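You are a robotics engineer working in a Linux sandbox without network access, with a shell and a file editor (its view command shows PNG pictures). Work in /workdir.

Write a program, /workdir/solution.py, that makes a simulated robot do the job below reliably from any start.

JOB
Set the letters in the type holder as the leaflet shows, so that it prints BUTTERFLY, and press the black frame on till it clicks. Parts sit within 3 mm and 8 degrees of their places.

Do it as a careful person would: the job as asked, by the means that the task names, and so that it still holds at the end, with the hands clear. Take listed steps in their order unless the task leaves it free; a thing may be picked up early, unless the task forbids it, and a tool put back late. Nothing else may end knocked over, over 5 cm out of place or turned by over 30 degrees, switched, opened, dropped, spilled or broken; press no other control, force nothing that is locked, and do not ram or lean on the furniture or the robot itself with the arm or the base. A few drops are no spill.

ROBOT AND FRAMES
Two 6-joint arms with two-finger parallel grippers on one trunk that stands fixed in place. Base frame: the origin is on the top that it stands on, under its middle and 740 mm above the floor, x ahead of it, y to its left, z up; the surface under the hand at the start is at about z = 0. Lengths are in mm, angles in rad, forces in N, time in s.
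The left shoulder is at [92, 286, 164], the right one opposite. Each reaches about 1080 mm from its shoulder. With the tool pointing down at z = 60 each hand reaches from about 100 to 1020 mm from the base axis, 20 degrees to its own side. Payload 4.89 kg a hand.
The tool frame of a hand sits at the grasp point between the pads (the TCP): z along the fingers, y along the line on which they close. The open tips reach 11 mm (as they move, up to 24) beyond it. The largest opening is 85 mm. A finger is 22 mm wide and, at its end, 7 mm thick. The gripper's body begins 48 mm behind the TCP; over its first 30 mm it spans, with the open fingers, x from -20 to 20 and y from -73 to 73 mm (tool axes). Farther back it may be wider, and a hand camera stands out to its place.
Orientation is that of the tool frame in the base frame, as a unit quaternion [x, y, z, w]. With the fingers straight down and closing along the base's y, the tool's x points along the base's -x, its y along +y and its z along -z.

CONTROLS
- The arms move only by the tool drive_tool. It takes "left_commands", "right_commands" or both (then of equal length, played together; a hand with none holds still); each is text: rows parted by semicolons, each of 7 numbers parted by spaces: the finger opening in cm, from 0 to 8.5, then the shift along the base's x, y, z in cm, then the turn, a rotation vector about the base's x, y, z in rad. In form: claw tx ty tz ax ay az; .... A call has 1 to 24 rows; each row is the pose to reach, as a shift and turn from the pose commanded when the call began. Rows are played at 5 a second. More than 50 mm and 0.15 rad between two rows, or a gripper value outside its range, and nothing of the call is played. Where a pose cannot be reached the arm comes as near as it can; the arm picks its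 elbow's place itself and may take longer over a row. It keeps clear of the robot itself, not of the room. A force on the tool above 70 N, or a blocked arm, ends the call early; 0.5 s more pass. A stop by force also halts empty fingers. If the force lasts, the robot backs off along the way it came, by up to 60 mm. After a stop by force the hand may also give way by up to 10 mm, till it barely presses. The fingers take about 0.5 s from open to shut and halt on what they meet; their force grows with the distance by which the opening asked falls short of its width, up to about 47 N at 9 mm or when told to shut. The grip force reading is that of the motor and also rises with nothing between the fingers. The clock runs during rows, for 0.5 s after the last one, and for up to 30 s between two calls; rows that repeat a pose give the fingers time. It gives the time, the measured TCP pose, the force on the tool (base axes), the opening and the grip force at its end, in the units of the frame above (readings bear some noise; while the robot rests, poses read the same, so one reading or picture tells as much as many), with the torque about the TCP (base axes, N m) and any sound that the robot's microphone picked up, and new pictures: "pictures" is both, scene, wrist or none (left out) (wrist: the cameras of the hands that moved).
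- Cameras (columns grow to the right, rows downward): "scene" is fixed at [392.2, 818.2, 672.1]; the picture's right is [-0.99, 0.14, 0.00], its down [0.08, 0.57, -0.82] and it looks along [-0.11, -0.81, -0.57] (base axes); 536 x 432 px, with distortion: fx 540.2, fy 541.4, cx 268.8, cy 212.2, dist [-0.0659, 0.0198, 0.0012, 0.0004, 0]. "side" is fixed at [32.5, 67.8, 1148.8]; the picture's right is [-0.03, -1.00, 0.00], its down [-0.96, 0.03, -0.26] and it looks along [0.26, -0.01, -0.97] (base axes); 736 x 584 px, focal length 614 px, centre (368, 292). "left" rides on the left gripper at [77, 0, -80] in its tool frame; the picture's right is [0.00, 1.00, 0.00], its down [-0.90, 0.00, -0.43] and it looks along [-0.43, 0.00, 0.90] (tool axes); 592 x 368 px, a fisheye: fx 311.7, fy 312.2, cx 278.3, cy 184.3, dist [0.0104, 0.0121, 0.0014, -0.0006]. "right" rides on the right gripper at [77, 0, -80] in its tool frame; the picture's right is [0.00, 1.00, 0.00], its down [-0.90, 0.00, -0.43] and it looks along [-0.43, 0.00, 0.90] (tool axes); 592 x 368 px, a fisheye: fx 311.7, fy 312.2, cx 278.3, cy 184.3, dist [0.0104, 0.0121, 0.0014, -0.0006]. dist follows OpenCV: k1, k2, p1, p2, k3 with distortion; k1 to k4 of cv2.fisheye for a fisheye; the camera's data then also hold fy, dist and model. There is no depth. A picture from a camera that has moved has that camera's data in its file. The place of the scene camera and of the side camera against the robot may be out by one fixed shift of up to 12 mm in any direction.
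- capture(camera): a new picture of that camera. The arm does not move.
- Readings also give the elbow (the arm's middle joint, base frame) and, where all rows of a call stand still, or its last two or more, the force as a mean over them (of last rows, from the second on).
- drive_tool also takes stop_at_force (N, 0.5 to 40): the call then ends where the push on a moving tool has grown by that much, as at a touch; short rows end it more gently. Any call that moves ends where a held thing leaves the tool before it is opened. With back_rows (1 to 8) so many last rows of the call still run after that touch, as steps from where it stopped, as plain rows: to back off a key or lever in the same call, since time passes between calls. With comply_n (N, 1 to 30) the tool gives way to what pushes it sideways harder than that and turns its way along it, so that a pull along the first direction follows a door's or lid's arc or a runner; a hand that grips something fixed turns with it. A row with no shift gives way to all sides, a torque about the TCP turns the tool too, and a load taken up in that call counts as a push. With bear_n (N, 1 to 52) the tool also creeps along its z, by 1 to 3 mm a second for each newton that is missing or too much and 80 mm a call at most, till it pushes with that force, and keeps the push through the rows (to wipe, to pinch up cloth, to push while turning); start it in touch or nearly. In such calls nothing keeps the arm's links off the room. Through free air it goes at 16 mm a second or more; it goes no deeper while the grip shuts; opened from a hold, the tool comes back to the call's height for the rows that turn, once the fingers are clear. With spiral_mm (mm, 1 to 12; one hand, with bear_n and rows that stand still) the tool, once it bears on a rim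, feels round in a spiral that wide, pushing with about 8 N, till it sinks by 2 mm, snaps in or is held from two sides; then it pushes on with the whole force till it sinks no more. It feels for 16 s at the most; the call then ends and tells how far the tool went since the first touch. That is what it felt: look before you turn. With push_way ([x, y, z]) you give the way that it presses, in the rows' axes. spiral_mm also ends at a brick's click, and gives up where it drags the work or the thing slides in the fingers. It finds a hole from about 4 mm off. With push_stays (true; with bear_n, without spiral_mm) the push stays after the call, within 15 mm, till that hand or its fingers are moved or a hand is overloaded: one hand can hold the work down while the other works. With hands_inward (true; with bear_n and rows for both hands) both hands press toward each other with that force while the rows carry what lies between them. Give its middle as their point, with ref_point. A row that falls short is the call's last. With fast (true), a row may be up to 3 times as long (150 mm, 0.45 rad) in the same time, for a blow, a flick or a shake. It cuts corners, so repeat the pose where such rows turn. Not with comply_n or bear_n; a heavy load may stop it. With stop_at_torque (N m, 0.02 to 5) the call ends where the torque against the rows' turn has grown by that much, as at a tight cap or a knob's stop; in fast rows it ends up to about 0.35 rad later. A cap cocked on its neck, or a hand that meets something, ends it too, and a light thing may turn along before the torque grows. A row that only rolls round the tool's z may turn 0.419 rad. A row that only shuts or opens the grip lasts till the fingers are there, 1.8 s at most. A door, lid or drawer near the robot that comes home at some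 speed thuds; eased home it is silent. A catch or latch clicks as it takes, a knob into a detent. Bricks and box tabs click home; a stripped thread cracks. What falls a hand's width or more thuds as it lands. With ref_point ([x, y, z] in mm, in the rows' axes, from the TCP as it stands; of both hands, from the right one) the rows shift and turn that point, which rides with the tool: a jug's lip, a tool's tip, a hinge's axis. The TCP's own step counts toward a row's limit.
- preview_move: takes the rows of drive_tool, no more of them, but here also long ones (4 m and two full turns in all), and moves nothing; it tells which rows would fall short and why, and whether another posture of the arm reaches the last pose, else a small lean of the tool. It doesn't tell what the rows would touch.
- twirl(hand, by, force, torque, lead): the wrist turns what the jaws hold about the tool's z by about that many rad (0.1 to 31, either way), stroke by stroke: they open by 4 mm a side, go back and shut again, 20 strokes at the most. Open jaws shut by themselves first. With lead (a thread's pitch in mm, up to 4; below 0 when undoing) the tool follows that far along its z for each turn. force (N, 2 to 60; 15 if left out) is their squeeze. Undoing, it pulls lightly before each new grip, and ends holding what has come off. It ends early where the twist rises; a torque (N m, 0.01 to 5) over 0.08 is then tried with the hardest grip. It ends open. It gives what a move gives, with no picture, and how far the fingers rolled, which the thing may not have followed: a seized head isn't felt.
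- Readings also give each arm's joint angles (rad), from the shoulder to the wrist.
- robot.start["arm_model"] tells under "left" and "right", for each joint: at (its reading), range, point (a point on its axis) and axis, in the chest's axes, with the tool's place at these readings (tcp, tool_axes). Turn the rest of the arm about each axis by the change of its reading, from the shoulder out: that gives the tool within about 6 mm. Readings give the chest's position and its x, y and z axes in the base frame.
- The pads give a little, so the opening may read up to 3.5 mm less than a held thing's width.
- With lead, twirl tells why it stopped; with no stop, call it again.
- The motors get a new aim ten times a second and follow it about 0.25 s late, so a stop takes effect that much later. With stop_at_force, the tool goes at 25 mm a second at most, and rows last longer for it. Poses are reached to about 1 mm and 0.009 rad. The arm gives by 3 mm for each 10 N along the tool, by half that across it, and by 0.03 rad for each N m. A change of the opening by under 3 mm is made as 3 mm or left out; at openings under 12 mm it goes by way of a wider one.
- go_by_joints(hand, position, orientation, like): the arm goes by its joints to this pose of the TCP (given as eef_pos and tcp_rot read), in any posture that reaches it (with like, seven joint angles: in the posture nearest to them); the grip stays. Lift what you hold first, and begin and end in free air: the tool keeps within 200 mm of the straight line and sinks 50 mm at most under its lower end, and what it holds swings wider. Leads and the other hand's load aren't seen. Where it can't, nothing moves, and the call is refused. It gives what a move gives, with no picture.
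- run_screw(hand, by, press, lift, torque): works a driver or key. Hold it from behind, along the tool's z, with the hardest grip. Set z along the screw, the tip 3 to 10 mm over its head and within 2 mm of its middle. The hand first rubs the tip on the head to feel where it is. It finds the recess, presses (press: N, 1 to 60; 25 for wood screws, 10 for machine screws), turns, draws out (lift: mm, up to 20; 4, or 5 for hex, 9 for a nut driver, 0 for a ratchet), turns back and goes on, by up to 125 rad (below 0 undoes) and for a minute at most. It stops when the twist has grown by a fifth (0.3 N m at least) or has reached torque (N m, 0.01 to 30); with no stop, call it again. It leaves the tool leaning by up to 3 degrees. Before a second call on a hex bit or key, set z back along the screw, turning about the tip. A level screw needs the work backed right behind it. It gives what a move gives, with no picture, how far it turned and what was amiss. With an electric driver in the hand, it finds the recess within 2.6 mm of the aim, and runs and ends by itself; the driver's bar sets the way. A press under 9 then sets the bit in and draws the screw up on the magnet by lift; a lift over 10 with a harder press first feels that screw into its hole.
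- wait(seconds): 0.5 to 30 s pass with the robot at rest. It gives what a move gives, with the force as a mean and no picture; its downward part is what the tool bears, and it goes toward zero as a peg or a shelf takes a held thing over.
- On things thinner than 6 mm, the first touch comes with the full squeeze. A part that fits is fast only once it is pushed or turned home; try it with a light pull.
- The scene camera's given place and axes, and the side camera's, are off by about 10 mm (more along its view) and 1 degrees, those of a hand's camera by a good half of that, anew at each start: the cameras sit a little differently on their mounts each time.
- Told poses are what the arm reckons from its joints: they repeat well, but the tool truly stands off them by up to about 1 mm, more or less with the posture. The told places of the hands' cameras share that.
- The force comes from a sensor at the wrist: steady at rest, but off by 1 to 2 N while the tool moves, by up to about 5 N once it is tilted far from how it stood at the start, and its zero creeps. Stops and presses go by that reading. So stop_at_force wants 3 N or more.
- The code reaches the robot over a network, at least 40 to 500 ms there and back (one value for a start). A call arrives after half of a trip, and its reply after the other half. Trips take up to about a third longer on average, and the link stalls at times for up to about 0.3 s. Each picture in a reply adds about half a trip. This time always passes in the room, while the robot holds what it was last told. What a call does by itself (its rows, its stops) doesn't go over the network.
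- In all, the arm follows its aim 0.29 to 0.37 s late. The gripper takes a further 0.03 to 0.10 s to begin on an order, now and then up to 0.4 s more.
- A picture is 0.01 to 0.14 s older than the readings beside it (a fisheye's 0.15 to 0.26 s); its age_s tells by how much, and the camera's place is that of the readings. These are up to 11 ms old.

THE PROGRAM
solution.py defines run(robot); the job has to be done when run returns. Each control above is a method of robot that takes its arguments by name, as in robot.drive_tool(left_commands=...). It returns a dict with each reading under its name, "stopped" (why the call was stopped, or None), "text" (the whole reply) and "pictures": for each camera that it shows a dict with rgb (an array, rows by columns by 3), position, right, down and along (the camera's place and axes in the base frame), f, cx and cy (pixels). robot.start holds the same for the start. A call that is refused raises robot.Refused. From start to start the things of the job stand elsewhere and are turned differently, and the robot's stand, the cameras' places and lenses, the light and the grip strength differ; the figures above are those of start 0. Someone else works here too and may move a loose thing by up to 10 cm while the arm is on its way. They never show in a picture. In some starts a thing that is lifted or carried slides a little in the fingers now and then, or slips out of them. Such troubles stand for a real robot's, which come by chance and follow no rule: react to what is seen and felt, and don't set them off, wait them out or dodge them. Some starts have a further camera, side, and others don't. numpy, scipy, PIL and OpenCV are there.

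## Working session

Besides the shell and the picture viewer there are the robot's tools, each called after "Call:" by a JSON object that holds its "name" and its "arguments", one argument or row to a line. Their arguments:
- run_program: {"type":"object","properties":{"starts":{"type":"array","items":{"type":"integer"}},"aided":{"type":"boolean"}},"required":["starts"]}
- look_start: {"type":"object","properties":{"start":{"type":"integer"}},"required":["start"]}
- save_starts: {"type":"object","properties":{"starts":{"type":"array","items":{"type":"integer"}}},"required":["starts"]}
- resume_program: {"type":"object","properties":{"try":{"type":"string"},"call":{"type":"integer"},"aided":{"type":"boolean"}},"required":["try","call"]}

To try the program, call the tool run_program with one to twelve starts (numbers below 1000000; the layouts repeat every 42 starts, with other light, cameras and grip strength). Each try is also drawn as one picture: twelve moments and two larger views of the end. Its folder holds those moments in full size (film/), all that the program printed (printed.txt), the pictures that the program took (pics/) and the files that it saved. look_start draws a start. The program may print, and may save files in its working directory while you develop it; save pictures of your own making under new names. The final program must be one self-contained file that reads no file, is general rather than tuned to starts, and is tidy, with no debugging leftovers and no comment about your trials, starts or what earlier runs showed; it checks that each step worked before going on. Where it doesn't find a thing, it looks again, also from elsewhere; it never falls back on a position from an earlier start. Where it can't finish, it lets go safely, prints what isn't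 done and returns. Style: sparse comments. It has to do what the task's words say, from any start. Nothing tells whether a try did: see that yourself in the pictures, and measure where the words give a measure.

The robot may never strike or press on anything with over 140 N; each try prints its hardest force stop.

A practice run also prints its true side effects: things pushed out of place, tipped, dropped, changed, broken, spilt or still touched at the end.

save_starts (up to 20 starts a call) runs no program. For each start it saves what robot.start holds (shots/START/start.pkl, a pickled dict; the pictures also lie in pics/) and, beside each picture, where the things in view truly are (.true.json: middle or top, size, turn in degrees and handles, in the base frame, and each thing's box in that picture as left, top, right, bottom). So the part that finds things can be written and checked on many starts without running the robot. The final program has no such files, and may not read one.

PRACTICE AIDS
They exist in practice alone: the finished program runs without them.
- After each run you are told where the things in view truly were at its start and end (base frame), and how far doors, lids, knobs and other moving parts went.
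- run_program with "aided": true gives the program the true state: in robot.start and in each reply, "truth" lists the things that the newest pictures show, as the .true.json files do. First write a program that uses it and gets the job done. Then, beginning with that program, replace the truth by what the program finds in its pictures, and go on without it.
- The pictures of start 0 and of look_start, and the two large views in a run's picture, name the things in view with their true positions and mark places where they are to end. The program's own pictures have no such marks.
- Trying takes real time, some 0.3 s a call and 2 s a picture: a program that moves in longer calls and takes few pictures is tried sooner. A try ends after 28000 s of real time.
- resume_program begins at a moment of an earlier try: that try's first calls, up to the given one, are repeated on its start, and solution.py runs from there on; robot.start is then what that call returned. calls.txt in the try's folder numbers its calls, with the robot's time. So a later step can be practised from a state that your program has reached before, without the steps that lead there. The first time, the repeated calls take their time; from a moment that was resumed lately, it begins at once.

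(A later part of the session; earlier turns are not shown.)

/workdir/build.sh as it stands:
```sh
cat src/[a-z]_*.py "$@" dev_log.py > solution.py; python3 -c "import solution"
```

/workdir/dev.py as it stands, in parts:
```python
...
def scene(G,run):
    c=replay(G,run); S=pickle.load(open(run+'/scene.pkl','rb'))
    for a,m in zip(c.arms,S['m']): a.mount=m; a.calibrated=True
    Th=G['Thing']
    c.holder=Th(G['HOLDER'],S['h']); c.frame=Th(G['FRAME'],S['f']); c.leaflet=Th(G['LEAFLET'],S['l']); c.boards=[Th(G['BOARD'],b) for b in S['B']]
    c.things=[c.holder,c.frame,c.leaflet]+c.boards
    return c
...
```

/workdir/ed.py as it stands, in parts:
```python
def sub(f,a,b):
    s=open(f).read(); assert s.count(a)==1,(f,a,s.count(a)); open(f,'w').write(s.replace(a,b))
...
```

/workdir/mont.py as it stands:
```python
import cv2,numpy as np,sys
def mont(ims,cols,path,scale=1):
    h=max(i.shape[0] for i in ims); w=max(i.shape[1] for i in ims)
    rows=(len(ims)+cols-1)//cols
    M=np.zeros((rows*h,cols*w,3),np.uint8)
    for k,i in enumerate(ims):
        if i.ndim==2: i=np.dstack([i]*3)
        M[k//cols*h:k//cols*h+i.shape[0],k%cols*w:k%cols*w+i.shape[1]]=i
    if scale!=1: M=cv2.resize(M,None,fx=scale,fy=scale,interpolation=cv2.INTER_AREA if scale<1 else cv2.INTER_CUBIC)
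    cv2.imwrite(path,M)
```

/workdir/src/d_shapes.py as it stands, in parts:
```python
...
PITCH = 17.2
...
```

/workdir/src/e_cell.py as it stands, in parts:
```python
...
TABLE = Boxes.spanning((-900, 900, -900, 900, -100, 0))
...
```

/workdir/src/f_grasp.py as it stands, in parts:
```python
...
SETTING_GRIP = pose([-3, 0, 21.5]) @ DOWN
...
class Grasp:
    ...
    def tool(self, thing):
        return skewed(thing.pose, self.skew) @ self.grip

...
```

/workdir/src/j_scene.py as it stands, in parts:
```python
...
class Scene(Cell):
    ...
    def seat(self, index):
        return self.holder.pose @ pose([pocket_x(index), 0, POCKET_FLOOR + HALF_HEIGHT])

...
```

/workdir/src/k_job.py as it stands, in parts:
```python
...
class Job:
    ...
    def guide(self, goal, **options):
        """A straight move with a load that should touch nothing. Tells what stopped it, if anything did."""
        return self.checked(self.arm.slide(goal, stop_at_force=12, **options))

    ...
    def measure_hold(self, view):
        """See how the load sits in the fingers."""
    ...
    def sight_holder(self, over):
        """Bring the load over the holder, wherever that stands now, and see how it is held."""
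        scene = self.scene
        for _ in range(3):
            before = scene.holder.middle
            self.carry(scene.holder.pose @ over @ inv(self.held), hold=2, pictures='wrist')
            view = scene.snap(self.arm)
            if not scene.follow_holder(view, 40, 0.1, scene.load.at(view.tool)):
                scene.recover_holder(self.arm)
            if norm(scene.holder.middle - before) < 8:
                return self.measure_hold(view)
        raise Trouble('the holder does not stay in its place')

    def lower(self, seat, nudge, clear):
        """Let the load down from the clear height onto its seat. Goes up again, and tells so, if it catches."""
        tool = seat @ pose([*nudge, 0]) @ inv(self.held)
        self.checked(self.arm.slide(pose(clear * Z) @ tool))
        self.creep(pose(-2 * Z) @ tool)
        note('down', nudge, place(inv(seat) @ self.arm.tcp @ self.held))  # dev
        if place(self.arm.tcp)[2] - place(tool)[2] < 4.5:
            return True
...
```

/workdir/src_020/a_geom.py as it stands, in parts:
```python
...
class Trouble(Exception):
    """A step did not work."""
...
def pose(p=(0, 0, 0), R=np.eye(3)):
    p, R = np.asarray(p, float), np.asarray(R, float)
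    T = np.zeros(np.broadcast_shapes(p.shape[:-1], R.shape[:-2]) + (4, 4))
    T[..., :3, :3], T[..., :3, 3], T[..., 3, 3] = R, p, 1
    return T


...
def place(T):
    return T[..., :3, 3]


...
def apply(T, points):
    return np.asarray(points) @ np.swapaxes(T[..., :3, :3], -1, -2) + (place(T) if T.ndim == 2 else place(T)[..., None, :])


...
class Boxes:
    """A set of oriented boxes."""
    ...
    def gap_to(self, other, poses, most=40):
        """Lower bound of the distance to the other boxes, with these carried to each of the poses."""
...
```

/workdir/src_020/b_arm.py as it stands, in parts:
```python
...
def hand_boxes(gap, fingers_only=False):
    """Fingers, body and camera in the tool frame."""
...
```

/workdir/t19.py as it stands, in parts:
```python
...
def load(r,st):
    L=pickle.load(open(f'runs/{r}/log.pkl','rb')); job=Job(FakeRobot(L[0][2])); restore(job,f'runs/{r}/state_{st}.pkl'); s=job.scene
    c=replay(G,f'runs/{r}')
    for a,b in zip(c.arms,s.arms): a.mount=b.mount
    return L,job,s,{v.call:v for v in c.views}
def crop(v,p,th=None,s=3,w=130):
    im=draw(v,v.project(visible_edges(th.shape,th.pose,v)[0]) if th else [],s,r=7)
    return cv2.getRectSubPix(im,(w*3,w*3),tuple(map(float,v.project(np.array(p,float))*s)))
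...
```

Call:
{"name": "run_program", "arguments": {
  "starts": [105,116,118,124,137]
}}

```text
start 105: the program ran to its end; ended at 627 s after 231 calls; force stops 0; side effects: none; picture: runs/025_start105/film.png
truly, at the start (base frame, mm): letter b stamp middle [513.0, 46.0, 7.0], turned -58.0 degrees; letter u stamp middle [144.0, -351.0, 15.0], turned 22.0 degrees; letter t stamp middle [250.0, 225.0, 23.0], turned -35.0 degrees; letter t stamp middle [385.0, -351.0, 23.0], turned 90.0 degrees; letter e stamp middle [441.0, 287.0, 23.0], turned -107.0 degrees; letter r stamp middle [177.0, 76.0, 15.0], turned 139.0 degrees; letter f stamp middle [149.0, -304.0, 15.0], turned -77.0 degrees; letter l stamp middle [247.0, 181.0, 23.0], turned 128.0 degrees; letter y stamp middle [476.0, 274.0, 23.0], turned 91.0 degrees; clamp frame middle [437.0, -363.0, 21.0], turned -86.0 degrees; stamp leaflet middle [627.0, -97.0, 133.0], turned -90.0 degrees; floral fabric middle [387.0, 430.0, 24.0], its own corners [[320.0, 520.0, 5.0], [261.0, 424.0, 0.0], [400.0, 341.0, 26.0], [510.0, 343.0, 1.0]], 23% lying open; letter v stamp middle [338.0, -310.0, 23.0], turned -81.0 degrees; type board middle [358.0, -368.0, 9.0], turned -86.0 degrees; letter a stamp middle [365.0, 252.0, 23.0], turned -88.0 degrees
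truly, at the end (base frame, mm): letter b stamp middle [315.0, -165.0, 37.0], turned -90.0 degrees; letter u stamp middle [315.0, -148.0, 37.0], turned -90.0 degrees; letter t stamp middle [315.0, -114.0, 37.0], turned -90.0 degrees; letter t stamp middle [315.0, -132.0, 37.0], turned -90.0 degrees; letter e stamp middle [315.0, -97.0, 37.0], turned -90.0 degrees; letter r stamp middle [315.0, -80.0, 37.0], turned -90.0 degrees; letter f stamp middle [315.0, -63.0, 37.0], turned -90.0 degrees; letter l stamp middle [315.0, -46.0, 37.0], turned -90.0 degrees; letter y stamp middle [315.0, -28.0, 37.0], turned -90.0 degrees; clamp frame middle [315.0, -97.0, 36.0], turned -90.0 degrees; type holder middle [315.0, -97.0, 16.0], turned -90.0 degrees; letter v stamp middle [338.0, -310.0, 23.0], turned -81.0 degrees; letter p stamp middle [369.0, 112.0, 23.0], turned -81.0 degrees; stamp leaflet middle [628.0, -98.0, 133.0], turned -90.0 degrees; type board middle [358.0, -368.0, 9.0], turned -86.0 degrees; letter board middle [367.0, 182.0, 4.0], turned -88.0 degrees
BUTTERFLY is set, and the frame has clicked on.
calls 232 real 723 cpu 78

start 116: the program ran to its end; ended at 548 s after 216 calls; force stops 0; side effects: none; picture: runs/025_start116/film.png
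truly, at the start (base frame, mm): letter b stamp middle [257.0, 398.0, 15.0], turned 169.0 degrees; letter u stamp middle [84.0, -308.0, 15.0], turned 160.0 degrees; letter t stamp middle [202.0, 316.0, 23.0], turned -132.0 degrees; letter t stamp middle [451.0, -243.0, 15.0], turned 164.0 degrees; letter e stamp middle [410.0, 183.0, 23.0], turned 175.0 degrees; letter r stamp middle [240.0, 153.0, 23.0], turned 25.0 degrees; letter f stamp middle [173.0, -191.0, 23.0], turned -59.0 degrees; letter l stamp middle [224.0, 364.0, 23.0], turned -9.0 degrees; letter y stamp middle [313.0, 249.0, 23.0], turned 153.0 degrees; clamp frame middle [383.0, -239.0, 21.0], turned -88.0 degrees; stamp leaflet middle [551.0, 9.0, 133.0], turned -90.0 degrees; letter p stamp middle [307.0, 188.0, 23.0], turned -83.0 degrees; type holder middle [267.0, 3.0, 16.0], turned -90.0 degrees; letter board middle [307.0, 258.0, 4.0], turned -90.0 degrees; letter a stamp middle [307.0, 328.0, 23.0], turned -90.0 degrees; floral fabric middle [337.0, 530.0, 24.0], its own corners [[270.0, 620.0, 5.0], [211.0, 524.0, 0.0], [350.0, 441.0, 26.0], [460.0, 443.0, 1.0]], 23% lying open
truly, at the end (base frame, mm): letter b stamp middle [266.0, -65.0, 37.0], turned -90.0 degrees; letter u stamp middle [266.0, -48.0, 37.0], turned -90.0 degrees; letter t stamp middle [266.0, -13.0, 37.0], turned -90.0 degrees; letter t stamp middle [266.0, -31.0, 37.0], turned -90.0 degrees; letter e stamp middle [267.0, 4.0, 37.0], turned -90.0 degrees; letter r stamp middle [267.0, 21.0, 37.0], turned -90.0 degrees; letter f stamp middle [267.0, 38.0, 37.0], turned -90.0 degrees; letter l stamp middle [267.0, 55.0, 37.0], turned -90.0 degrees; letter y stamp middle [267.0, 72.0, 37.0], turned -91.0 degrees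; clamp frame middle [266.0, 4.0, 36.0], turned -91.0 degrees; type holder middle [266.0, 4.0, 16.0], turned -90.0 degrees; letter v stamp middle [287.0, -182.0, 23.0], turned -83.0 degrees; letter p stamp middle [307.0, 188.0, 23.0], turned -83.0 degrees; stamp leaflet middle [551.0, 9.0, 133.0], turned -90.0 degrees; type board middle [303.0, -242.0, 9.0], turned -88.0 degrees; letter board middle [307.0, 258.0, 4.0], turned -90.0 degrees
BUTTERFLY is set, and the frame has clicked on.
calls 217 real 658 cpu 74

start 118: the program ran to its end; ended at 720 s after 247 calls; force stops 0; side effects: none; picture: runs/025_start118/film.png
truly, at the start (base frame, mm): letter b stamp middle [248.0, 208.0, 23.0], turned -137.0 degrees; letter u stamp middle [171.0, -390.0, 23.0], turned -68.0 degrees; letter t stamp middle [219.0, 160.0, 23.0], turned 169.0 degrees; letter t stamp middle [440.0, -301.0, 18.0], turned 50.0 degrees; letter e stamp middle [344.0, 233.0, 23.0], turned -111.0 degrees; letter r stamp middle [224.0, 299.0, 23.0], turned -166.0 degrees; letter f stamp middle [180.0, -235.0, 23.0], turned 112.0 degrees; letter l stamp middle [166.0, 149.0, 15.0], turned 115.0 degrees; letter y stamp middle [390.0, 306.0, 23.0], turned 49.0 degrees; clamp frame middle [367.0, -319.0, 21.0], turned -103.0 degrees; stamp leaflet middle [571.0, -106.0, 133.0], turned -92.0 degrees; floral fabric middle [337.0, 480.0, 24.0], its own corners [[270.0, 570.0, 5.0], [211.0, 474.0, 0.0], [350.0, 391.0, 26.0], [460.0, 393.0, 1.0]], 23% lying open; type holder middle [267.0, -47.0, 16.0], turned -90.0 degrees; letter a stamp middle [291.0, 296.0, 23.0], turned -81.0 degrees; letter v stamp middle [288.0, -239.0, 23.0], turned -98.0 degrees; letter p stamp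 middle [312.0, 158.0, 23.0], turned -74.0 degrees
truly, at the end (base frame, mm): letter b stamp middle [266.0, -116.0, 37.0], turned -90.0 degrees; letter u stamp middle [266.0, -99.0, 37.0], turned -91.0 degrees; letter t stamp middle [266.0, -82.0, 37.0], turned -90.0 degrees; letter t stamp middle [266.0, -64.0, 37.0], turned -90.0 degrees; letter e stamp middle [266.0, -47.0, 37.0], turned -91.0 degrees; letter r stamp middle [267.0, -30.0, 37.0], turned -90.0 degrees; letter f stamp middle [267.0, -13.0, 37.0], turned -90.0 degrees; letter l stamp middle [266.0, 5.0, 37.0], turned -91.0 degrees; letter y stamp middle [267.0, 22.0, 37.0], turned -91.0 degrees; clamp frame middle [266.0, -47.0, 36.0], turned -90.0 degrees; type holder middle [266.0, -47.0, 16.0], turned -90.0 degrees; letter v stamp middle [288.0, -239.0, 23.0], turned -98.0 degrees; letter p stamp middle [312.0, 158.0, 23.0], turned -74.0 degrees; stamp leaflet middle [571.0, -106.0, 133.0], turned -92.0 degrees; type board middle [289.0, -300.0, 9.0], turned -103.0 degrees; letter board middle [301.0, 227.0, 4.0], turned -81.0 degrees
BUTTERFLY is set, and the frame has clicked on.
calls 248 real 816 cpu 94

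start 124: the program ran to its end; ended at 741 s after 306 calls; force stops 0; side effects: none; picture: runs/025_start124/film.png
truly, at the start (base frame, mm): letter b stamp middle [463.0, 220.0, 7.0], turned -152.0 degrees; letter u stamp middle [37.0, -309.0, 15.0], turned -101.0 degrees; letter t stamp middle [238.0, 158.0, 23.0], turned 138.0 degrees; letter t stamp middle [283.0, -356.0, 23.0], turned -125.0 degrees; letter e stamp middle [402.0, 102.0, 23.0], turned 85.0 degrees; letter r stamp middle [183.0, 213.0, 23.0], turned 139.0 degrees; letter f stamp middle [117.0, -213.0, 15.0], turned -119.0 degrees; letter l stamp middle [148.0, 92.0, 7.0], turned 43.0 degrees; letter y stamp middle [378.0, 236.0, 23.0], turned -180.0 degrees; clamp frame middle [398.0, -314.0, 21.0], turned -88.0 degrees; stamp leaflet middle [570.0, -28.0, 133.0], turned -89.0 degrees; floral fabric middle [337.0, 480.0, 24.0], its own corners [[270.0, 570.0, 5.0], [211.0, 474.0, 0.0], [350.0, 391.0, 26.0], [460.0, 393.0, 1.0]], 23% lying open; letter a stamp middle [307.0, 278.0, 23.0], turned -90.0 degrees; letter v stamp middle [300.0, -257.0, 23.0], turned -83.0 degrees; type holder middle [267.0, -47.0, 16.0], turned -90.0 degrees; type board middle [318.0, -317.0, 9.0], turned -88.0 degrees
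truly, at the end (base frame, mm): letter b stamp middle [267.0, -120.0, 37.0], turned -90.0 degrees; letter u stamp middle [268.0, -103.0, 37.0], turned -90.0 degrees; letter t stamp middle [268.0, -85.0, 37.0], turned -89.0 degrees; letter t stamp middle [267.0, -68.0, 37.0], turned -90.0 degrees; letter e stamp middle [267.0, -51.0, 37.0], turned -89.0 degrees; letter r stamp middle [267.0, -34.0, 37.0], turned -90.0 degrees; letter f stamp middle [268.0, -17.0, 37.0], turned -90.0 degrees; letter l stamp middle [267.0, 0.0, 37.0], turned -89.0 degrees; letter y stamp middle [267.0, 18.0, 37.0], turned -90.0 degrees; clamp frame middle [267.0, -51.0, 36.0], turned -90.0 degrees; type holder middle [267.0, -51.0, 16.0], turned -90.0 degrees; letter p stamp middle [307.0, 138.0, 23.0], turned -83.0 degrees; letter v stamp middle [300.0, -257.0, 23.0], turned -83.0 degrees; stamp leaflet middle [570.0, -28.0, 133.0], turned -89.0 degrees; letter board middle [307.0, 208.0, 4.0], turned -90.0 degrees; type board middle [318.0, -317.0, 9.0], turned -88.0 degrees
BUTTERFLY is set, and the frame has clicked on.
calls 307 real 867 cpu 86

start 137: the program ran to its end; ended at 555 s after 205 calls; force stops 0; side effects: none; picture: runs/025_start137/film.png
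truly, at the start (base frame, mm): letter b stamp middle [359.0, 241.0, 23.0], turned 8.0 degrees; letter u stamp middle [143.0, -344.0, 15.0], turned 49.0 degrees; letter t stamp middle [204.0, 201.0, 23.0], turned 15.0 degrees; letter t stamp middle [325.0, -183.0, 23.0], turned -102.0 degrees; letter e stamp middle [386.0, 176.0, 23.0], turned 18.0 degrees; letter r stamp middle [200.0, 353.0, 7.0], turned 105.0 degrees; letter f stamp middle [241.0, -190.0, 23.0], turned -23.0 degrees; letter l stamp middle [228.0, 281.0, 23.0], turned -81.0 degrees; letter y stamp middle [456.0, 263.0, 19.0], turned -99.0 degrees; clamp frame middle [387.0, -302.0, 21.0], turned -90.0 degrees; stamp leaflet middle [574.0, -46.0, 133.0], turned -88.0 degrees; floral fabric middle [336.0, 480.0, 24.0], its own corners [[270.0, 570.0, 5.0], [211.0, 474.0, 0.0], [350.0, 391.0, 26.0], [460.0, 393.0, 1.0]], 23% lying open; letter a stamp middle [308.0, 288.0, 23.0], turned -85.0 degrees; type holder middle [267.0, -47.0, 16.0], turned -90.0 degrees; letter board middle [314.0, 219.0, 4.0], turned -85.0 degrees; letter p stamp middle [320.0, 149.0, 23.0], turned -78.0 degrees
truly, at the end (base frame, mm): letter b stamp middle [267.0, -116.0, 37.0], turned -90.0 degrees; letter u stamp middle [267.0, -99.0, 37.0], turned -91.0 degrees; letter t stamp middle [267.0, -82.0, 37.0], turned -90.0 degrees; letter t stamp middle [267.0, -64.0, 37.0], turned -91.0 degrees; letter e stamp middle [267.0, -47.0, 37.0], turned -91.0 degrees; letter r stamp middle [267.0, -30.0, 37.0], turned -90.0 degrees; letter f stamp middle [268.0, -13.0, 37.0], turned -90.0 degrees; letter l stamp middle [267.0, 4.0, 37.0], turned -91.0 degrees; letter y stamp middle [267.0, 21.0, 37.0], turned -90.0 degrees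; clamp frame middle [267.0, -48.0, 36.0], turned -90.0 degrees; type holder middle [267.0, -48.0, 16.0], turned -90.0 degrees; letter v stamp middle [292.0, -242.0, 23.0], turned -85.0 degrees; letter p stamp middle [320.0, 149.0, 23.0], turned -78.0 degrees; stamp leaflet middle [574.0, -46.0, 133.0], turned -88.0 degrees; type board middle [307.0, -302.0, 9.0], turned -90.0 degrees; letter board middle [314.0, 219.0, 4.0], turned -85.0 degrees
BUTTERFLY is set, and the frame has clicked on.
calls 206 real 641 cpu 63
```

```bash
cd /workdir && cat odd.sh && bash odd.sh 025 130 25
```

```text
# only the unusual notes of the runs with this number
for d in runs/$1_*; do echo "== $(basename $d) $(head -c 150 $d/printed.txt | tr '\n' ' ')"; grep -E "survey|trouble|lost|STOP|SHORT|Trace|Error|left [0-9]|HEARD|down \([^0]|down \(0, [^0]" $d/notes.txt | grep -v "HEARD snap" | sed 's/  */ /g' | cut -c1-${2:-100} | head -${3:-12}; done
== 025_start105 BUTTERFLY is set, and the frame has clicked on. calls 232 real 723 cpu 78 
31 95s survey [316.75 -97.26 -0.02] [ 436.68 -363.27 16.78] True AYTVLTRPEFU?
37 142s trouble stopped in row 7 (left hand): the force on the tool changed by as much as was asked; the commanded pose now lies o
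== 025_start116 BUTTERFLY is set, and the frame has clicked on. calls 217 real 658 cpu 74 
33 93s survey [266.71 2.67 0. ] [ 382.23 -239.71 16.99] True YPTEAULVBRTF
75 217s trouble no clear way for the arm
79 220s trouble no clear way for the arm
214 545s STOP stopped in row 1 (right hand): the held thing left the tool; the commanded pose is now the
== 025_start118 BUTTERFLY is set, and the frame has clicked on. calls 248 real 816 cpu 94 
29 97s survey [267.27 -46.99 0.08] [ 366.51 -318.96 17.03] True AYTUERPLVBF
61 206s STOP stopped in row 6 (right hand): the held thing left the tool; the commanded pose is now the
61 206s left 8.20
64 210s lost [311.7 -79.5 120.6]
== 025_start124 BUTTERFLY is set, and the frame has clicked on. calls 307 real 867 cpu 86 
31 90s survey [266.65 -46.77 -0.03] [ 397.42 -313.52 16.92] True TPVTARYFE??
116 325s down (-0.9, 0) [-0.51 0.71 8.53]
189 503s down (-0.9, 0) [-1.06 -0.49 1.73]
223 579s down (-0.9, 0) [-0.76 0.28 13.3 ]
232 589s down (0, -0.9) [ 0.33 -1.13 13.6 ]
240 598s down (-1.5, 0.7) [-0.83 0.51 13.54]
243 601s down (1.5, -0.7) [ 0.44 -0.14 13.34]
246 605s down (-1.5, -0.7) [-1.06 -0.56 11.14]
249 608s down (1.5, 0.7) [ 2.06 0.42 13.24]
251 612s trouble the stamp does not go in
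== 025_start137 BUTTERFLY is set, and the frame has clicked on. calls 206 real 641 cpu 63 
29 95s survey [267.51 -46.85 -0. ] [ 387.39 -301.68 16.94] True AVTPLBFETYU?
203 552s STOP stopped in row 1 (right hand): the held thing left the tool; the commanded pose is now the
```

View /workdir/runs/025_start124/film.png

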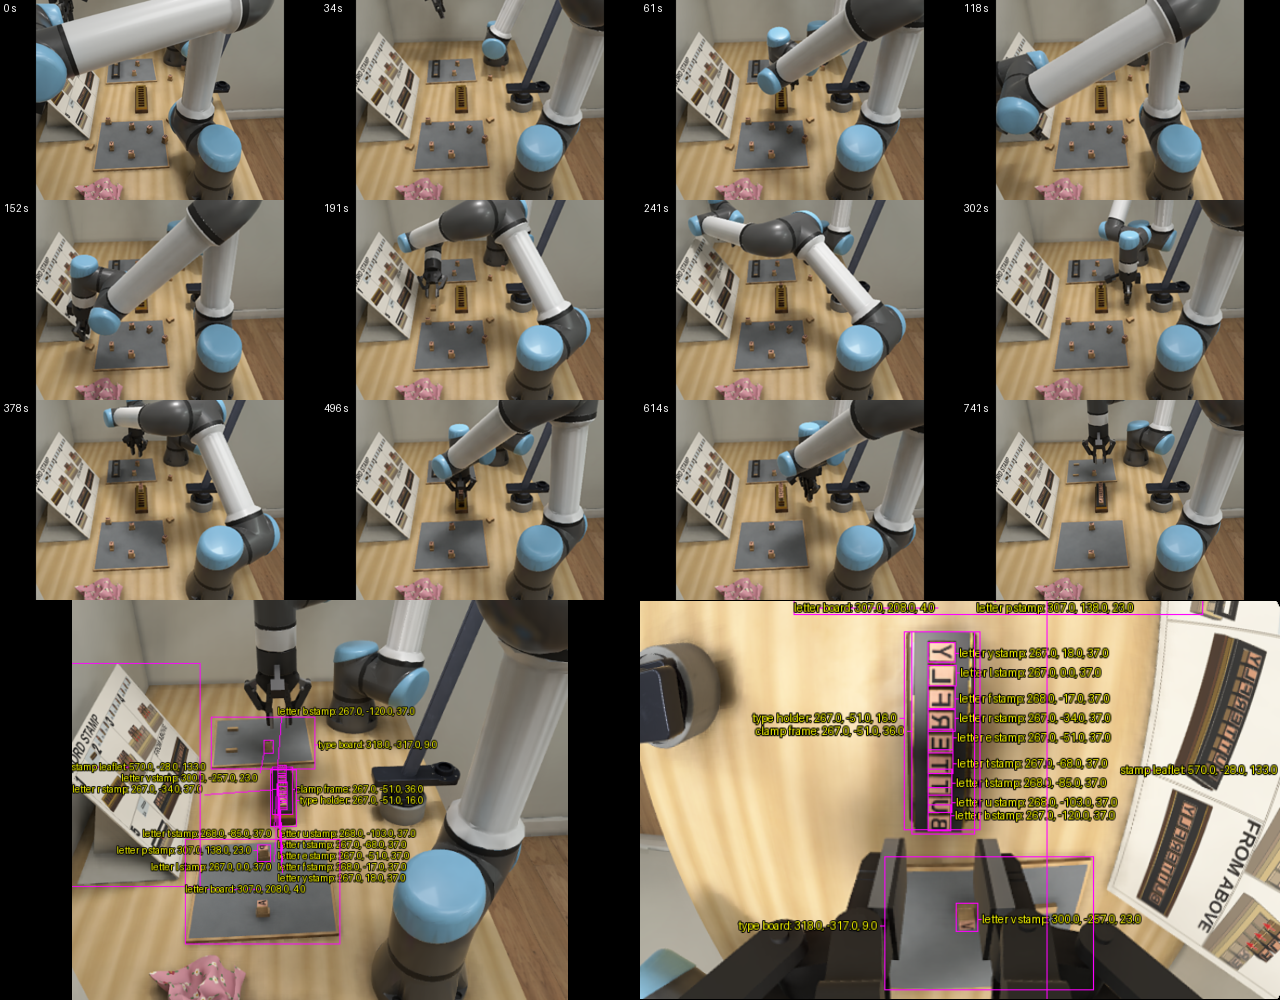

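```bash
cd /workdir && cat nn.sh; sed 's/  */ /g' runs/025_start124/notes.txt | awk '$1>=100 && $1<=275' | cut -c1-130; echo; sed 's/  */ /g' runs/025_start118/notes.txt | awk '$1>=52 && $1<=80' | cut -c1-130; echo;  sed 's/  */ /g' runs/025_start105/notes.txt | awk '$1>=31 && $1<=52' | cut -c1-130
```

```text
# brief notes of a run
grep -v -E "^[0-9]+ [0-9]+s (holder|hold|gap|seen|sits|down \(0, 0\) .* -?[0-3]\.[0-9 ]*\]$|put|press|frame 0)" runs/$1/notes.txt | sed 's/np.int64//; s/np.str_//; s/  */ /g' | cut -c1-${2:-150}
100 287s put [-0.06 -0. -0.07]
102 290s > U U [149.94 -20. 15.5 ] 0 ('right', 0.7, 'setting', 0) False
104 297s seen U 0.49 0.96 [ 0.49 -0.47 -0. -0. 0. -0.02]
106 302s gap 18.00
109 315s holder 0.74 [ 0.96 -0.71 -0.18 0. 0. -0.01]
109 315s holder 0.74 [ 0.96 -0.71 -0.18 0. 0. -0.01]
109 315s hold [0.68 0.68] [ 0.13 -0.28 -0.23 0.02 -0. -0. ]
111 318s holder 0.68 [ 0.05 0.1 -0.36 -0. 0. 0. ]
111 318s hold [0.62 0.62] [ 0.03 -0.17 -0.19 0. -0. -0. ]
113 321s down (0, 0) [-0.05 0.28 8.73]
116 325s down (-0.9, 0) [-0.51 0.71 8.53]
119 329s down (0.9, 0) [0.42 0.71 0.42]
121 333s holder 0.74 [ 0.25 0. 0.49 0. -0. 0. ]
121 333s sits U 0.28 0.91 [ 0.16 0.9 0. -0.02 0. 0. ]
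121 333s > T T [237.6 158.09 23.43] 0 ('right', 0.7, 'setting', 0) False
123 341s seen T 0.60 0.98 [ 0.72 -0.7 -0. 0. 0. -0.01]
125 347s gap 18.00
128 357s holder 0.73 [-0.32 0.19 -0.25 0. 0. 0. ]
128 357s holder 0.73 [-0.32 0.2 -0.24 0. 0. 0. ]
128 357s hold [0.63 0.66] [ 0.16 -0.39 -0.16 0.01 0. -0. ]
130 361s holder 0.70 [ 0.43 -0.08 0.07 -0. -0. 0. ]
130 361s hold [0.67 0.67] [ 0.03 -0.2 -0.27 0. 0. -0. ]
132 365s down (0, 0) [-0.31 0.19 0.77]
134 368s holder 0.74 [-0.28 0.27 0.08 0. 0. -0. ]
134 368s sits T 0.36 0.97 [ 0.25 -0.03 0.14 -0.01 0.02 0. ]
134 368s > T T [ 283.06 -356.11 23.47] 0 ('left', 0.7, 'setting', 0) False
137 378s seen T 0.50 0.97 [-0.03 0.76 0.01 0. 0. 0.01]
139 383s gap 18.00
142 390s holder 0.56 [-0.32 0.63 0.07 -0. -0. 0.01]
142 390s holder 0.56 [-0.33 0.62 0.05 -0. -0. 0.01]
142 390s hold [0.5 0.5] [ 0.18 -0.34 -0.06 0.01 0. 0. ]
144 394s holder 0.49 [-0.41 -0.09 0.48 0. 0. -0. ]
144 394s hold [0.55 0.55] [ 0.13 -0.06 -0.25 0.01 -0.01 -0. ]
146 398s down (0, 0) [ 0.23 0.06 -0.38]
148 401s holder 0.57 [-0.17 -0. -0.31 -0. 0. -0.01]
148 401s sits T 0.45 0.95 [ 0. 0.16 0.37 0.02 0.01 -0. ]
148 401s > E E [399.95 99.67 15.5 ] 0 ('left', 0.7, 'setting', 0) False
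150 408s > E E [401.45 102.08 23.51] 0 ('left', 0.7, 'setting', 0) False
151 411s seen E 0.49 0.92 [ 0.03 -0.28 0. 0. 0. 0.01]
153 416s gap 18.00
156 425s holder 0.59 [-0.05 0.14 -0.1 0. -0. 0. ]
156 425s holder 0.59 [-0.04 0.15 -0.11 0. -0. 0. ]
156 425s hold [0.52 0.58] [ 0.02 -0.22 0.2 -0.03 -0. -0. ]
158 429s holder 0.58 [ 0.1 -0.38 -0.33 -0. 0. 0.01]
158 429s hold [0.5 0.57] [-0.06 -0.92 -0.96 0.05 0. -0. ]
160 433s down (0, 0) [ 0.72 0.44 -0.69]
162 436s holder 0.63 [-0.05 0.75 0.31 0. -0. -0.01]
162 436s sits E 0.39 0.88 [ 0.19 1.09 0.33 -0.03 0.01 0.01]
162 436s > R R [182.38 212.83 23.5 ] 0 ('right', 0.7, 'setting', 0) False
165 447s seen R 0.54 0.96 [ 0.37 -0.18 -0. 0. -0. -0.01]
167 452s gap 18.00
170 463s holder 0.68 [ 0.78 -0.84 -0.05 -0. 0. -0. ]
170 463s holder 0.69 [ 1.37 -0.87 -0.07 -0. 0. 0.01]
170 463s hold [0.67 0.67] [ 0.09 0.67 -0.31 0.01 0. 0. ]
172 467s holder 0.68 [ 0.06 0.01 0.22 -0. -0. 0.01]
172 467s hold [0.61 0.61] [-0.06 -0.07 -0.2 0. 0. 0. ]
174 470s down (0, 0) [-0.39 0.27 0.55]
176 474s holder 0.72 [-0.19 0.05 -0.1 0. 0. -0.01]
176 474s sits R 0.51 0.95 [ 0.23 0.12 0.08 0.01 0.01 -0.01]
176 474s > F F [ 116.82 -213.03 15.48] 0 ('left', 0.7, 'setting', 0) False
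178 482s seen F 0.49 0.94 [ 0.63 2.1 0.03 0. -0. -0.01]
180 488s gap 18.00
182 493s holder 0.57 [-0.41 -0.09 -0.45 -0. -0. 0.01]
182 493s holder 0.57 [-0.41 -0.1 -0.46 -0. -0. 0.01]
182 493s hold [0.47 0.49] [-0.3 -0.54 -0.16 0. 0. 0. ]
184 496s holder 0.56 [ 0.2 -0.2 -0.34 0. -0. 0. ]
184 496s hold [0.43 0.4 ] [-0.13 -0.07 -0.22 0. -0. 0. ]
186 499s down (0, 0) [ 0.09 -0.32 10.89]
189 503s down (-0.9, 0) [-1.06 -0.49 1.73]
191 506s holder 0.64 [-0.51 0.34 0.26 0. 0. -0.01]
191 506s sits F 0.29 0.90 [ 0.4 0.27 0.15 -0.01 0. 0. ]
191 506s > L L [147.74 92. 7. ] 90 ('left', 0.7, np.int64(1246), 0) [210. 120. 15.]
193 513s seen L 0.55 0.93 [-0.7 0.2 -0. 0. 0. 0.01]
195 518s gap 18.00
197 524s hold [0.51 0.51] [-0.05 -0.27 -0.63 0.03 0. -0. ]
199 529s put [-0.14 -0.35 -0.63]
201 531s > L L [209.86 119.65 15. ] 90 ('left', 0.7, np.int64(1683), 0) [150. 20. 15.5]
202 537s seen L 0.70 0.75 [ 0.12 -0.2 0. 0. 0. -0. ]
204 541s gap 18.00
206 548s hold [0.63 0.64] [-0.38 -0.08 -0.83 -0.02 0.03 0. ]
208 553s put [-0.21 0.18 0.2 ]
210 556s > L L [149.79 20.18 15.5 ] 0 ('left', 0.7, 'setting', 0) False
211 558s seen L 0.37 0.97 [ 1.34 0.61 0. -0. -0. -0.01]
213 563s gap 18.00
216 570s holder 0.54 [ 0.74 -0.26 0.36 -0. -0. 0.01]
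216 570s holder 0.45 [ 0.51 2.95 1.8 -0. -0. 0.01]
216 570s hold [0.55 0.57] [-0.09 -0.58 -0.27 0. -0. 0. ]
218 574s holder 0.53 [ 0.16 0.12 -0.33 0. 0. -0. ]
218 574s hold [0.24 0.5 ] [ 0.02 4.1 0.04 0.03 -0. -0. ]
220 576s down (0, 0) [-0.76 0.38 13.3 ]
223 579s down (-0.9, 0) [-0.76 0.28 13.3 ]
226 583s down (0.9, 0) [ 0.41 0. 13.4 ]
229 586s down (0, 0.9) [ 0.54 0.97 13.2 ]
232 589s down (0, -0.9) [ 0.33 -1.13 13.6 ]
235 592s holder 0.54 [ 0.15 -1.8 -0.18 0. -0. 0. ]
235 592s hold [0.37 0.44] [ 0.11 0.07 -0.04 0. -0. 0. ]
237 595s down (0, 0) [-0.93 0.11 13.54]
240 598s down (-1.5, 0.7) [-0.83 0.51 13.54]
243 601s down (1.5, -0.7) [ 0.44 -0.14 13.34]
246 605s down (-1.5, -0.7) [-1.06 -0.56 11.14]
249 608s down (1.5, 0.7) [ 2.06 0.42 13.24]
251 612s trouble the stamp does not go in
252 614s hold [0.36 0.46] [-2.87 -1.54 -1.82 -0.05 0.07 -0. ]
254 619s put [ 0.1 -0.05 1.31]
258 624s search L L152,22:0.82
258 624s > L L [152.8 22.14 15.5 ] 0 ('right', 0.7, 'setting', 0) False
262 638s seen L 0.47 0.95 [ 0.03 -1.64 -0. -0. -0. 0.01]
264 643s gap 18.00
268 656s holder 0.41 [ 0.36 -0.68 -0. 0. 0. 0. ]
268 656s holder 0.64 [ 0.32 -3.68 0.57 -0. -0. 0. ]
268 656s hold [0.52 0.42] [-0.07 -1.08 -0.67 0.02 0. 0. ]
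270 660s holder 0.61 [-0.04 -0.07 -0.64 0. 0. 0. ]
270 660s hold [0.48 0.38] [-0.1 -0.11 -0.11 0.01 0. 0. ]
272 663s down (0, 0) [0.08 0.16 0.83]
274 667s holder 0.68 [-0.26 0.17 0.34 0. -0. -0. ]
274 667s sits L 0.27 0.95 [ 0.33 1.13 0.09 -0.01 -0. -0. ]
274 667s > Y Y [377.29 235.9 23.47] 0 ('right', 0.7, 'setting', 0) False

52 183s hold [0.59 0.59] [-0.11 -0.38 -0.28 -0. 0. 0. ]
54 188s put [-0.21 0.22 0.3 ]
56 191s > U U [ 389.79 -139.78 15.5 ] 0 ('right', 0.7, 'setting', 0) False
57 195s seen U 0.60 0.97 [ 0.1 0.13 -0. -0. -0. 0. ]
59 200s gap 17.90
61 206s STOP stopped in row 6 (right hand): the held thing left the tool; the commanded pose is now the
61 206s left 8.20
64 210s lost [311.7 -79.5 120.6]
65 213s search U ?336,-85:0.63
66 217s search U ?336,-85:0.59
67 221s search U U336,-85:0.82
67 221s > U U [336.98 -85.19 7. ] 90 ('right', 0.7, np.int64(634), 0) [390. -60. 7.]
68 228s seen U 0.66 0.93 [ 0.18 -0.4 0. 0. -0. -0. ]
70 233s gap 17.90
72 238s hold [0.65 0.64] [ 0.23 0.25 -0.15 -0.01 0. -0. ]
74 243s put [-0.43 0.05 0.04]
76 246s > U U [389.57 -59.95 7. ] 90 ('right', 0.7, np.int64(3576), 0) [390. 0. 15.5]
79 256s seen U 0.62 0.75 [-0.5 -0.3 -0. 0. -0. 0.01]

31 95s survey [316.75 -97.26 -0.02] [ 436.68 -363.27 16.78] True AYTVLTRPEFU?
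32 124s search B ?512,45:0.71
33 128s search B B512,46:0.82
33 128s > B B [512.56 46.03 6.97] 90 ('left', 0.7, np.int64(2892), 0) [430. 20. 7.]
34 134s seen B 0.55 0.78 [-0.57 0.46 0.03 0. -0. -0.01]
37 142s trouble stopped in row 7 (left hand): the force on the tool changed by as much as was asked; the commanded pose now lies o
38 147s search B B511,45:0.84
38 147s > B B [511.95 45.73 6.99] 90 ('left', 0.7, np.int64(949), 0) [430. 20. 7.]
40 158s seen B 0.51 0.78 [ 0.13 0.25 -0. 0. 0. 0.01]
42 164s gap 18.00
44 168s hold [0.4 0.31] [ 0.5 -0.76 -0.25 0.01 0. -0.01]
46 173s put [ 0.63 -0.23 -0.02]
48 176s > B B [430.63 19.77 7. ] 90 ('left', 0.7, np.int64(3576), 0) [430. 20. 15.5]
51 186s seen B 0.61 0.75 [-0.66 -0.42 -0. -0. -0. 0. ]
```

```bash
cd /workdir && cat t19.py; cat dev.py; ls runs/025_start124/pics | head -5; ls runs/025_start124/pics | wc -l; cat ed.py
```

```text
from dev import *
G={}; exec(source('abcdefgijk')+open('dev_log.py').read(),G); globals().update(G); G['note']=lambda *a:None
def load(r,st):
    L=pickle.load(open(f'runs/{r}/log.pkl','rb')); job=Job(FakeRobot(L[0][2])); restore(job,f'runs/{r}/state_{st}.pkl'); s=job.scene
    c=replay(G,f'runs/{r}')
    for a,b in zip(c.arms,s.arms): a.mount=b.mount
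    return L,job,s,{v.call:v for v in c.views}
def crop(v,p,th=None,s=3,w=130):
    im=draw(v,v.project(visible_edges(th.shape,th.pose,v)[0]) if th else [],s,r=7)
    return cv2.getRectSubPix(im,(w*3,w*3),tuple(map(float,v.project(np.array(p,float))*s)))
if __name__=='__main__':
    ims=[]
    L,job,s,V=load('020_start85','s'); B=[t for t in s.stamps if t.letter=='B'][0]; print(B.merit,B.likeness)
    for i in 33,35:
        v=V[i]; s.discount_fixtures(v); e=examine(s,B.middle,[v],s.in_the_way([B]),B); print(i,e.merit,e.match,e.likeness,e.middle,tilt(e.pose)); ims.append(crop(v,B.middle,e))
    for i in range(36,46):
        r=L[i][2]
        if 'left_eef_pos' in r: print(i,r['left_eef_pos'],r['left_force'],r['left_finger_gap'],str(r['stopped'])[:20])
    L,job,s,V=load('020_start86',7)
    v=V[max(k for k in V if k<=183)]; print(v.call); ims.append(crop(v,s.holder.middle+[0,30,30],s.holder,1.3))
    L,job,s,V=load('020_start87','s'); p=np.array([256,20,7.]); W=[v for k,v in V.items() if k<32]
    for v in W: s.discount_fixtures(v)
    boxes=s.in_the_way(s.stamps); some=views_of(p,W,boxes); print([v.call for v in some])
    e=examine(s,p,some,boxes); print(e.merit,e.middle,[(t.letter,t.middle.round().tolist(),round(float(t.merit),2)) for t in s.stamps if norm(t.middle-p)<90 or not t.letter])
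    sp,_=busy_spots(s,s.holder.middle,(330,470),W,boxes); print([q for q in sp if norm(q-p)<50])
    ims+=[crop(v,p,e) for v in some[:1]]
    for k,v in V.items():
        if k>31 and k<108 and views_of(p,[v],Boxes()) and norm(v.eye-p)<300: print(k,round(float(examine(s,p,[v],boxes).merit),2),round(float(examine(s,np.array([206,28,7.]),[v],boxes).merit),2),end='; ')
    ims+=[crop(V[k],p) for k in (34,44) if k in V][:2]
    mont(ims,3,'v/a.png')
import pickle, glob, sys, time, os
import numpy as np
np.set_printoptions(suppress=True, precision=2, linewidth=200)
from mont import mont
def source(parts):
    return ''.join(open(f).read() for p in parts for f in glob.glob(f'src/{p}_*.py'))
SURVEYS=sorted(glob.glob('runs/013_*')+glob.glob('runs/014_*'))
class FakeRobot:
    def __init__(s,start): s.start=start
def replay(G,run,upto=None):
    """Cell with the views of a logged run."""
    log=pickle.load(open(run+'/log.pkl','rb'))
    c=G['Cell'](FakeRobot(log[0][2]))
    c.views=[]
    for i,(n,k,r) in enumerate(log[1:upto],1):
        if 'left_eef_pos' in r:
            for a in c.arms: a.read(r)
        for a in c.arms:
            p=(r.get('pictures') or {}).get(a.side)
            if p is not None:
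                v=G['View'](a,p,G['POLE']+a.links()[:5]+c.other(a).links()); v.call=i; c.views.append(v)
    return c
def truths(run):
    T={}
    for t in pickle.load(open(run+'/truth.pkl','rb')): T.setdefault(t['name'],[]).append(t)
    return T
import cv2
def draw(v,uv,s=2,col=(0,0,255),im=None,r=8):
    if im is None: im=cv2.resize(v.rgb[:,:,::-1],None,fx=s,fy=s,interpolation=cv2.INTER_CUBIC)
    for p in uv: cv2.circle(im,tuple(np.round(((p+.5)*s-.5)*8).astype(int).tolist()),r,col,-1,cv2.LINE_AA,3)
    return im
def scene(G,run):
    c=replay(G,run); S=pickle.load(open(run+'/scene.pkl','rb'))
    for a,m in zip(c.arms,S['m']): a.mount=m; a.calibrated=True
    Th=G['Thing']
    c.holder=Th(G['HOLDER'],S['h']); c.frame=Th(G['FRAME'],S['f']); c.leaflet=Th(G['LEAFLET'],S['l']); c.boards=[Th(G['BOARD'],b) for b in S['B']]
    c.things=[c.holder,c.frame,c.leaflet]+c.boards
    return c
def stamps_of(run):
    out=[]
    for n,L in truths(run).items():
        if n.endswith(' stamp'):
            for t in L:
                if all(o['name']!=n or np.linalg.norm(np.subtract(o['centre'],t['centre']))>5 for o in out): out.append(t)
    return out
class End(BaseException): pass
class Replay:
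    class Refused(Exception): pass
    def __init__(s,run,upto=None): s.log=pickle.load(open(run+'/log.pkl','rb'))[:upto]; s.start=s.log[0][2]; s.i=0
    def __getattr__(s,n):
        def f(**k):
            s.i+=1
            if s.i>=len(s.log): raise End()
            if s.log[s.i][0]!=n: print('diverged',s.i); raise End()
            return s.log[s.i][2]
        return f
000_left.json
000_left.png
000_right.json
000_right.png
000_scene.json
190
def sub(f,a,b):
    s=open(f).read(); assert s.count(a)==1,(f,a,s.count(a)); open(f,'w').write(s.replace(a,b))
def between(f,a,b,new):
    s=open(f).read(); i=s.index(a); j=s.index(b,i) if b else len(s); open(f,'w').write(s[:i]+new+s[j:])
A,B,C,D,E,F,GF,I,J,K=['src/'+n+'.py' for n in 'a_geom b_arm c_view d_shapes e_cell f_grasp g_fit i_stamps j_scene k_job'.split()]
```

```bash
cd /workdir && cat > t26.py <<'EOF'
from t19 import *
L,job,s,V=load('025_start124',6)
ims=[]
for k in (216,218,235,252,268,270):
    v=V[k]; p=place(v.tool@pose([0,0,20]))
    ims.append(crop(v,p,None,3,140))
mont(ims,3,'v/a.png')
for i in range(217,224):
    r=L[i][2]
    if 'left_eef_pos' in r: print(i,r['left_eef_pos'],r['left_force'],r['left_torque'],r['left_finger_gap'],str(r['stopped'])[:40])
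print(s.holder.middle, place(s.seat(7)))
EOF
python t26.py
```

```text
217 [266.2, 8.1, 103.5] [0.0, 0.0, 0.4] [0.01, -0.01, 0.03] 18.0 None
218 [266.4, 8.6, 73.7] [0.2, -0.9, 0.5] [0.14, 0.03, 0.02] 18.0 None
219 [267.1, 6.4, 71.9] [-0.5, 2.6, 1.3] [0.1, 0.0, -0.01] 18.0 None
220 [267.1, 6.6, 71.8] [0.3, 0.7, 1.4] [0.05, -0.02, 0.01] 18.0 stopped in row 3 (left hand): the force 
221 [267.0, 6.3, 71.9] [-0.3, 2.4, 1.1] [0.14, -0.05, 0.01] 18.0 None
222 [267.0, 6.5, 71.8] [0.0, 0.9, 0.6] [0.09, -0.01, 0.02] 18.0 None
223 [267.0, 6.6, 71.8] [0.3, 0.3, 0.8] [0.03, 0.01, 0.02] 18.0 stopped in row 3 (left hand): the force 
[266.02 -46.19  -0.43] [265.98   5.42  36.75]
```

View /workdir/v/a.png

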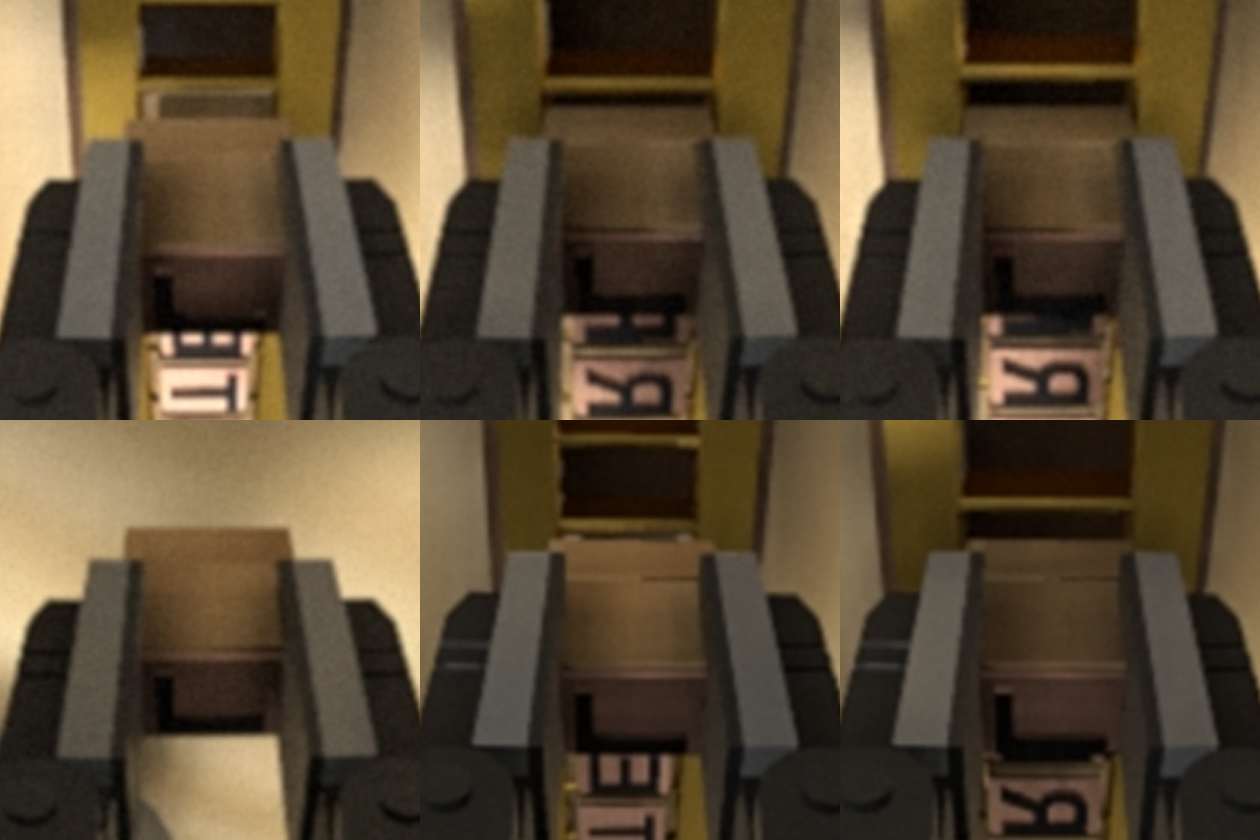

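```bash
cd /workdir && cat > t26.py <<'EOF'
from t19 import *
L,job,s,V=load('025_start105','s')
for i in range(34,38):
    r=L[i][2]
    if 'left_eef_pos' in r: print(i,r['left_eef_pos'],r['left_force'],r['left_torque'],r['left_finger_gap'],str(r['stopped'])[:40], Rotation.from_quat(r['left_tcp_rot']).as_matrix().T.round(2).tolist())
print(s.leaflet.pose)
r=L[35][2]; T=pose(r['left_eef_pos'],Rotation.from_quat(r['left_tcp_rot']).as_matrix())
hb=hand_boxes(r['left_finger_gap'])
for k in range(len(hb.poses)):
    b=Boxes(hb.poses[k:k+1],hb.halves[k:k+1]); print(k,b.gap_to(s.leaflet.boxes,T[None]),b.gap_to(TABLE,T[None]),end='; ')
ims=[cv2.resize(V[k].rgb[:,:,::-1],None,fx=1.1,fy=1.1) for k in (34,38)]
mont(ims,2,'v/a.png')
EOF
python t26.py
```

```text
34 [511.3, 47.9, 80.9] [-1.7, 0.0, -0.2] [0.01, -0.15, 0.17] 30.2 None [[-0.4, 0.65, -0.64], [0.85, 0.52, -0.0], [0.33, -0.55, -0.77]]
35 [510.5, 48.0, 33.7] [-1.7, -0.9, 0.2] [0.16, -0.11, 0.24] 30.2 stopped in row 7 (left hand): the force  [[-0.39, 0.66, -0.64], [0.86, 0.51, 0.0], [0.33, -0.55, -0.77]]
36 [511.5, 47.7, 34.0] [-2.2, -0.6, -0.1] [0.1, -0.16, 0.26] 30.2 None [[-0.39, 0.66, -0.64], [0.86, 0.51, -0.0], [0.33, -0.55, -0.77]]
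37 [511.1, 47.9, 83.7] [-1.0, 0.1, -0.2] [0.01, -0.07, 0.12] 30.2 None [[-0.39, 0.66, -0.64], [0.86, 0.51, -0.0], [0.33, -0.55, -0.77]]
[[  1.     0.     0.   534.95]
 [ -0.     1.     0.   -96.31]
 [ -0.    -0.     1.     0.01]
 [  0.     0.     0.     1.  ]]
0 [33.23] [8.88]; 1 [40.] [18.08]; 2 [40.] [39.53]; 3 [4.34] [8.91]; 4 [7.42] [18.12]; 5 [6.27] [39.59]; 6 [14.92] [40.]; 7 [40.] [40.]; 8 [40.] [29.54]; 9 [40.] [40.]; 
```

View /workdir/v/a.png

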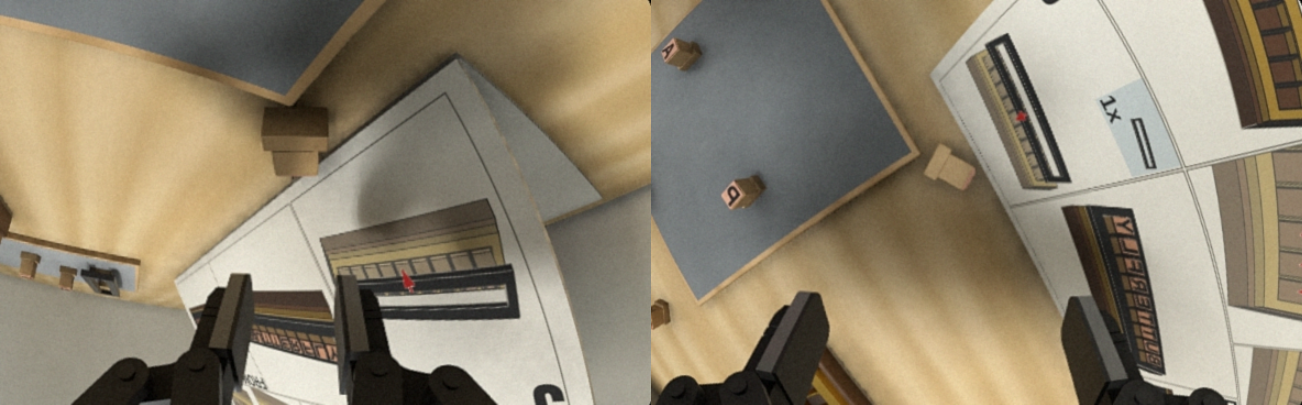

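```bash
cd /workdir && python - <<'EOF'
from ed import *
sub(K,"""                self.measure_hold(view)
            if self.lower(scene.seat(index) @ pose(-0.3 * X), nudge, 13):
                break
        else:
            self.guide(pose(45 * Z) @ arm.aim)
            raise Trouble('the stamp does not go in')
""","""                self.measure_hold(view)
                if index and apply(inv(self.held), [(-11, 0, 8), (-11, 0, 24)])[:, 0].max() > PITCH - 6.8:
                    self.guide(pose(45 * Z) @ arm.aim)
                    raise Trouble('the fingers would meet the letter before')
            if self.lower(scene.seat(index) @ pose(-0.3 * X), nudge, 13):
                break
        else:
            self.guide(pose(45 * Z) @ arm.aim)
            raise Trouble('the stamp does not go in')
""")
EOF
python - <<'EOF'
from t19 import *
print(apply(SETTING_GRIP,[(-11,0,8),(-11,0,24),(11,0,8)]))
EOF
bash build.sh
```

```text
[[  8.    0.   13.5]
 [  8.    0.   -2.5]
 [-14.    0.   13.5]]
```

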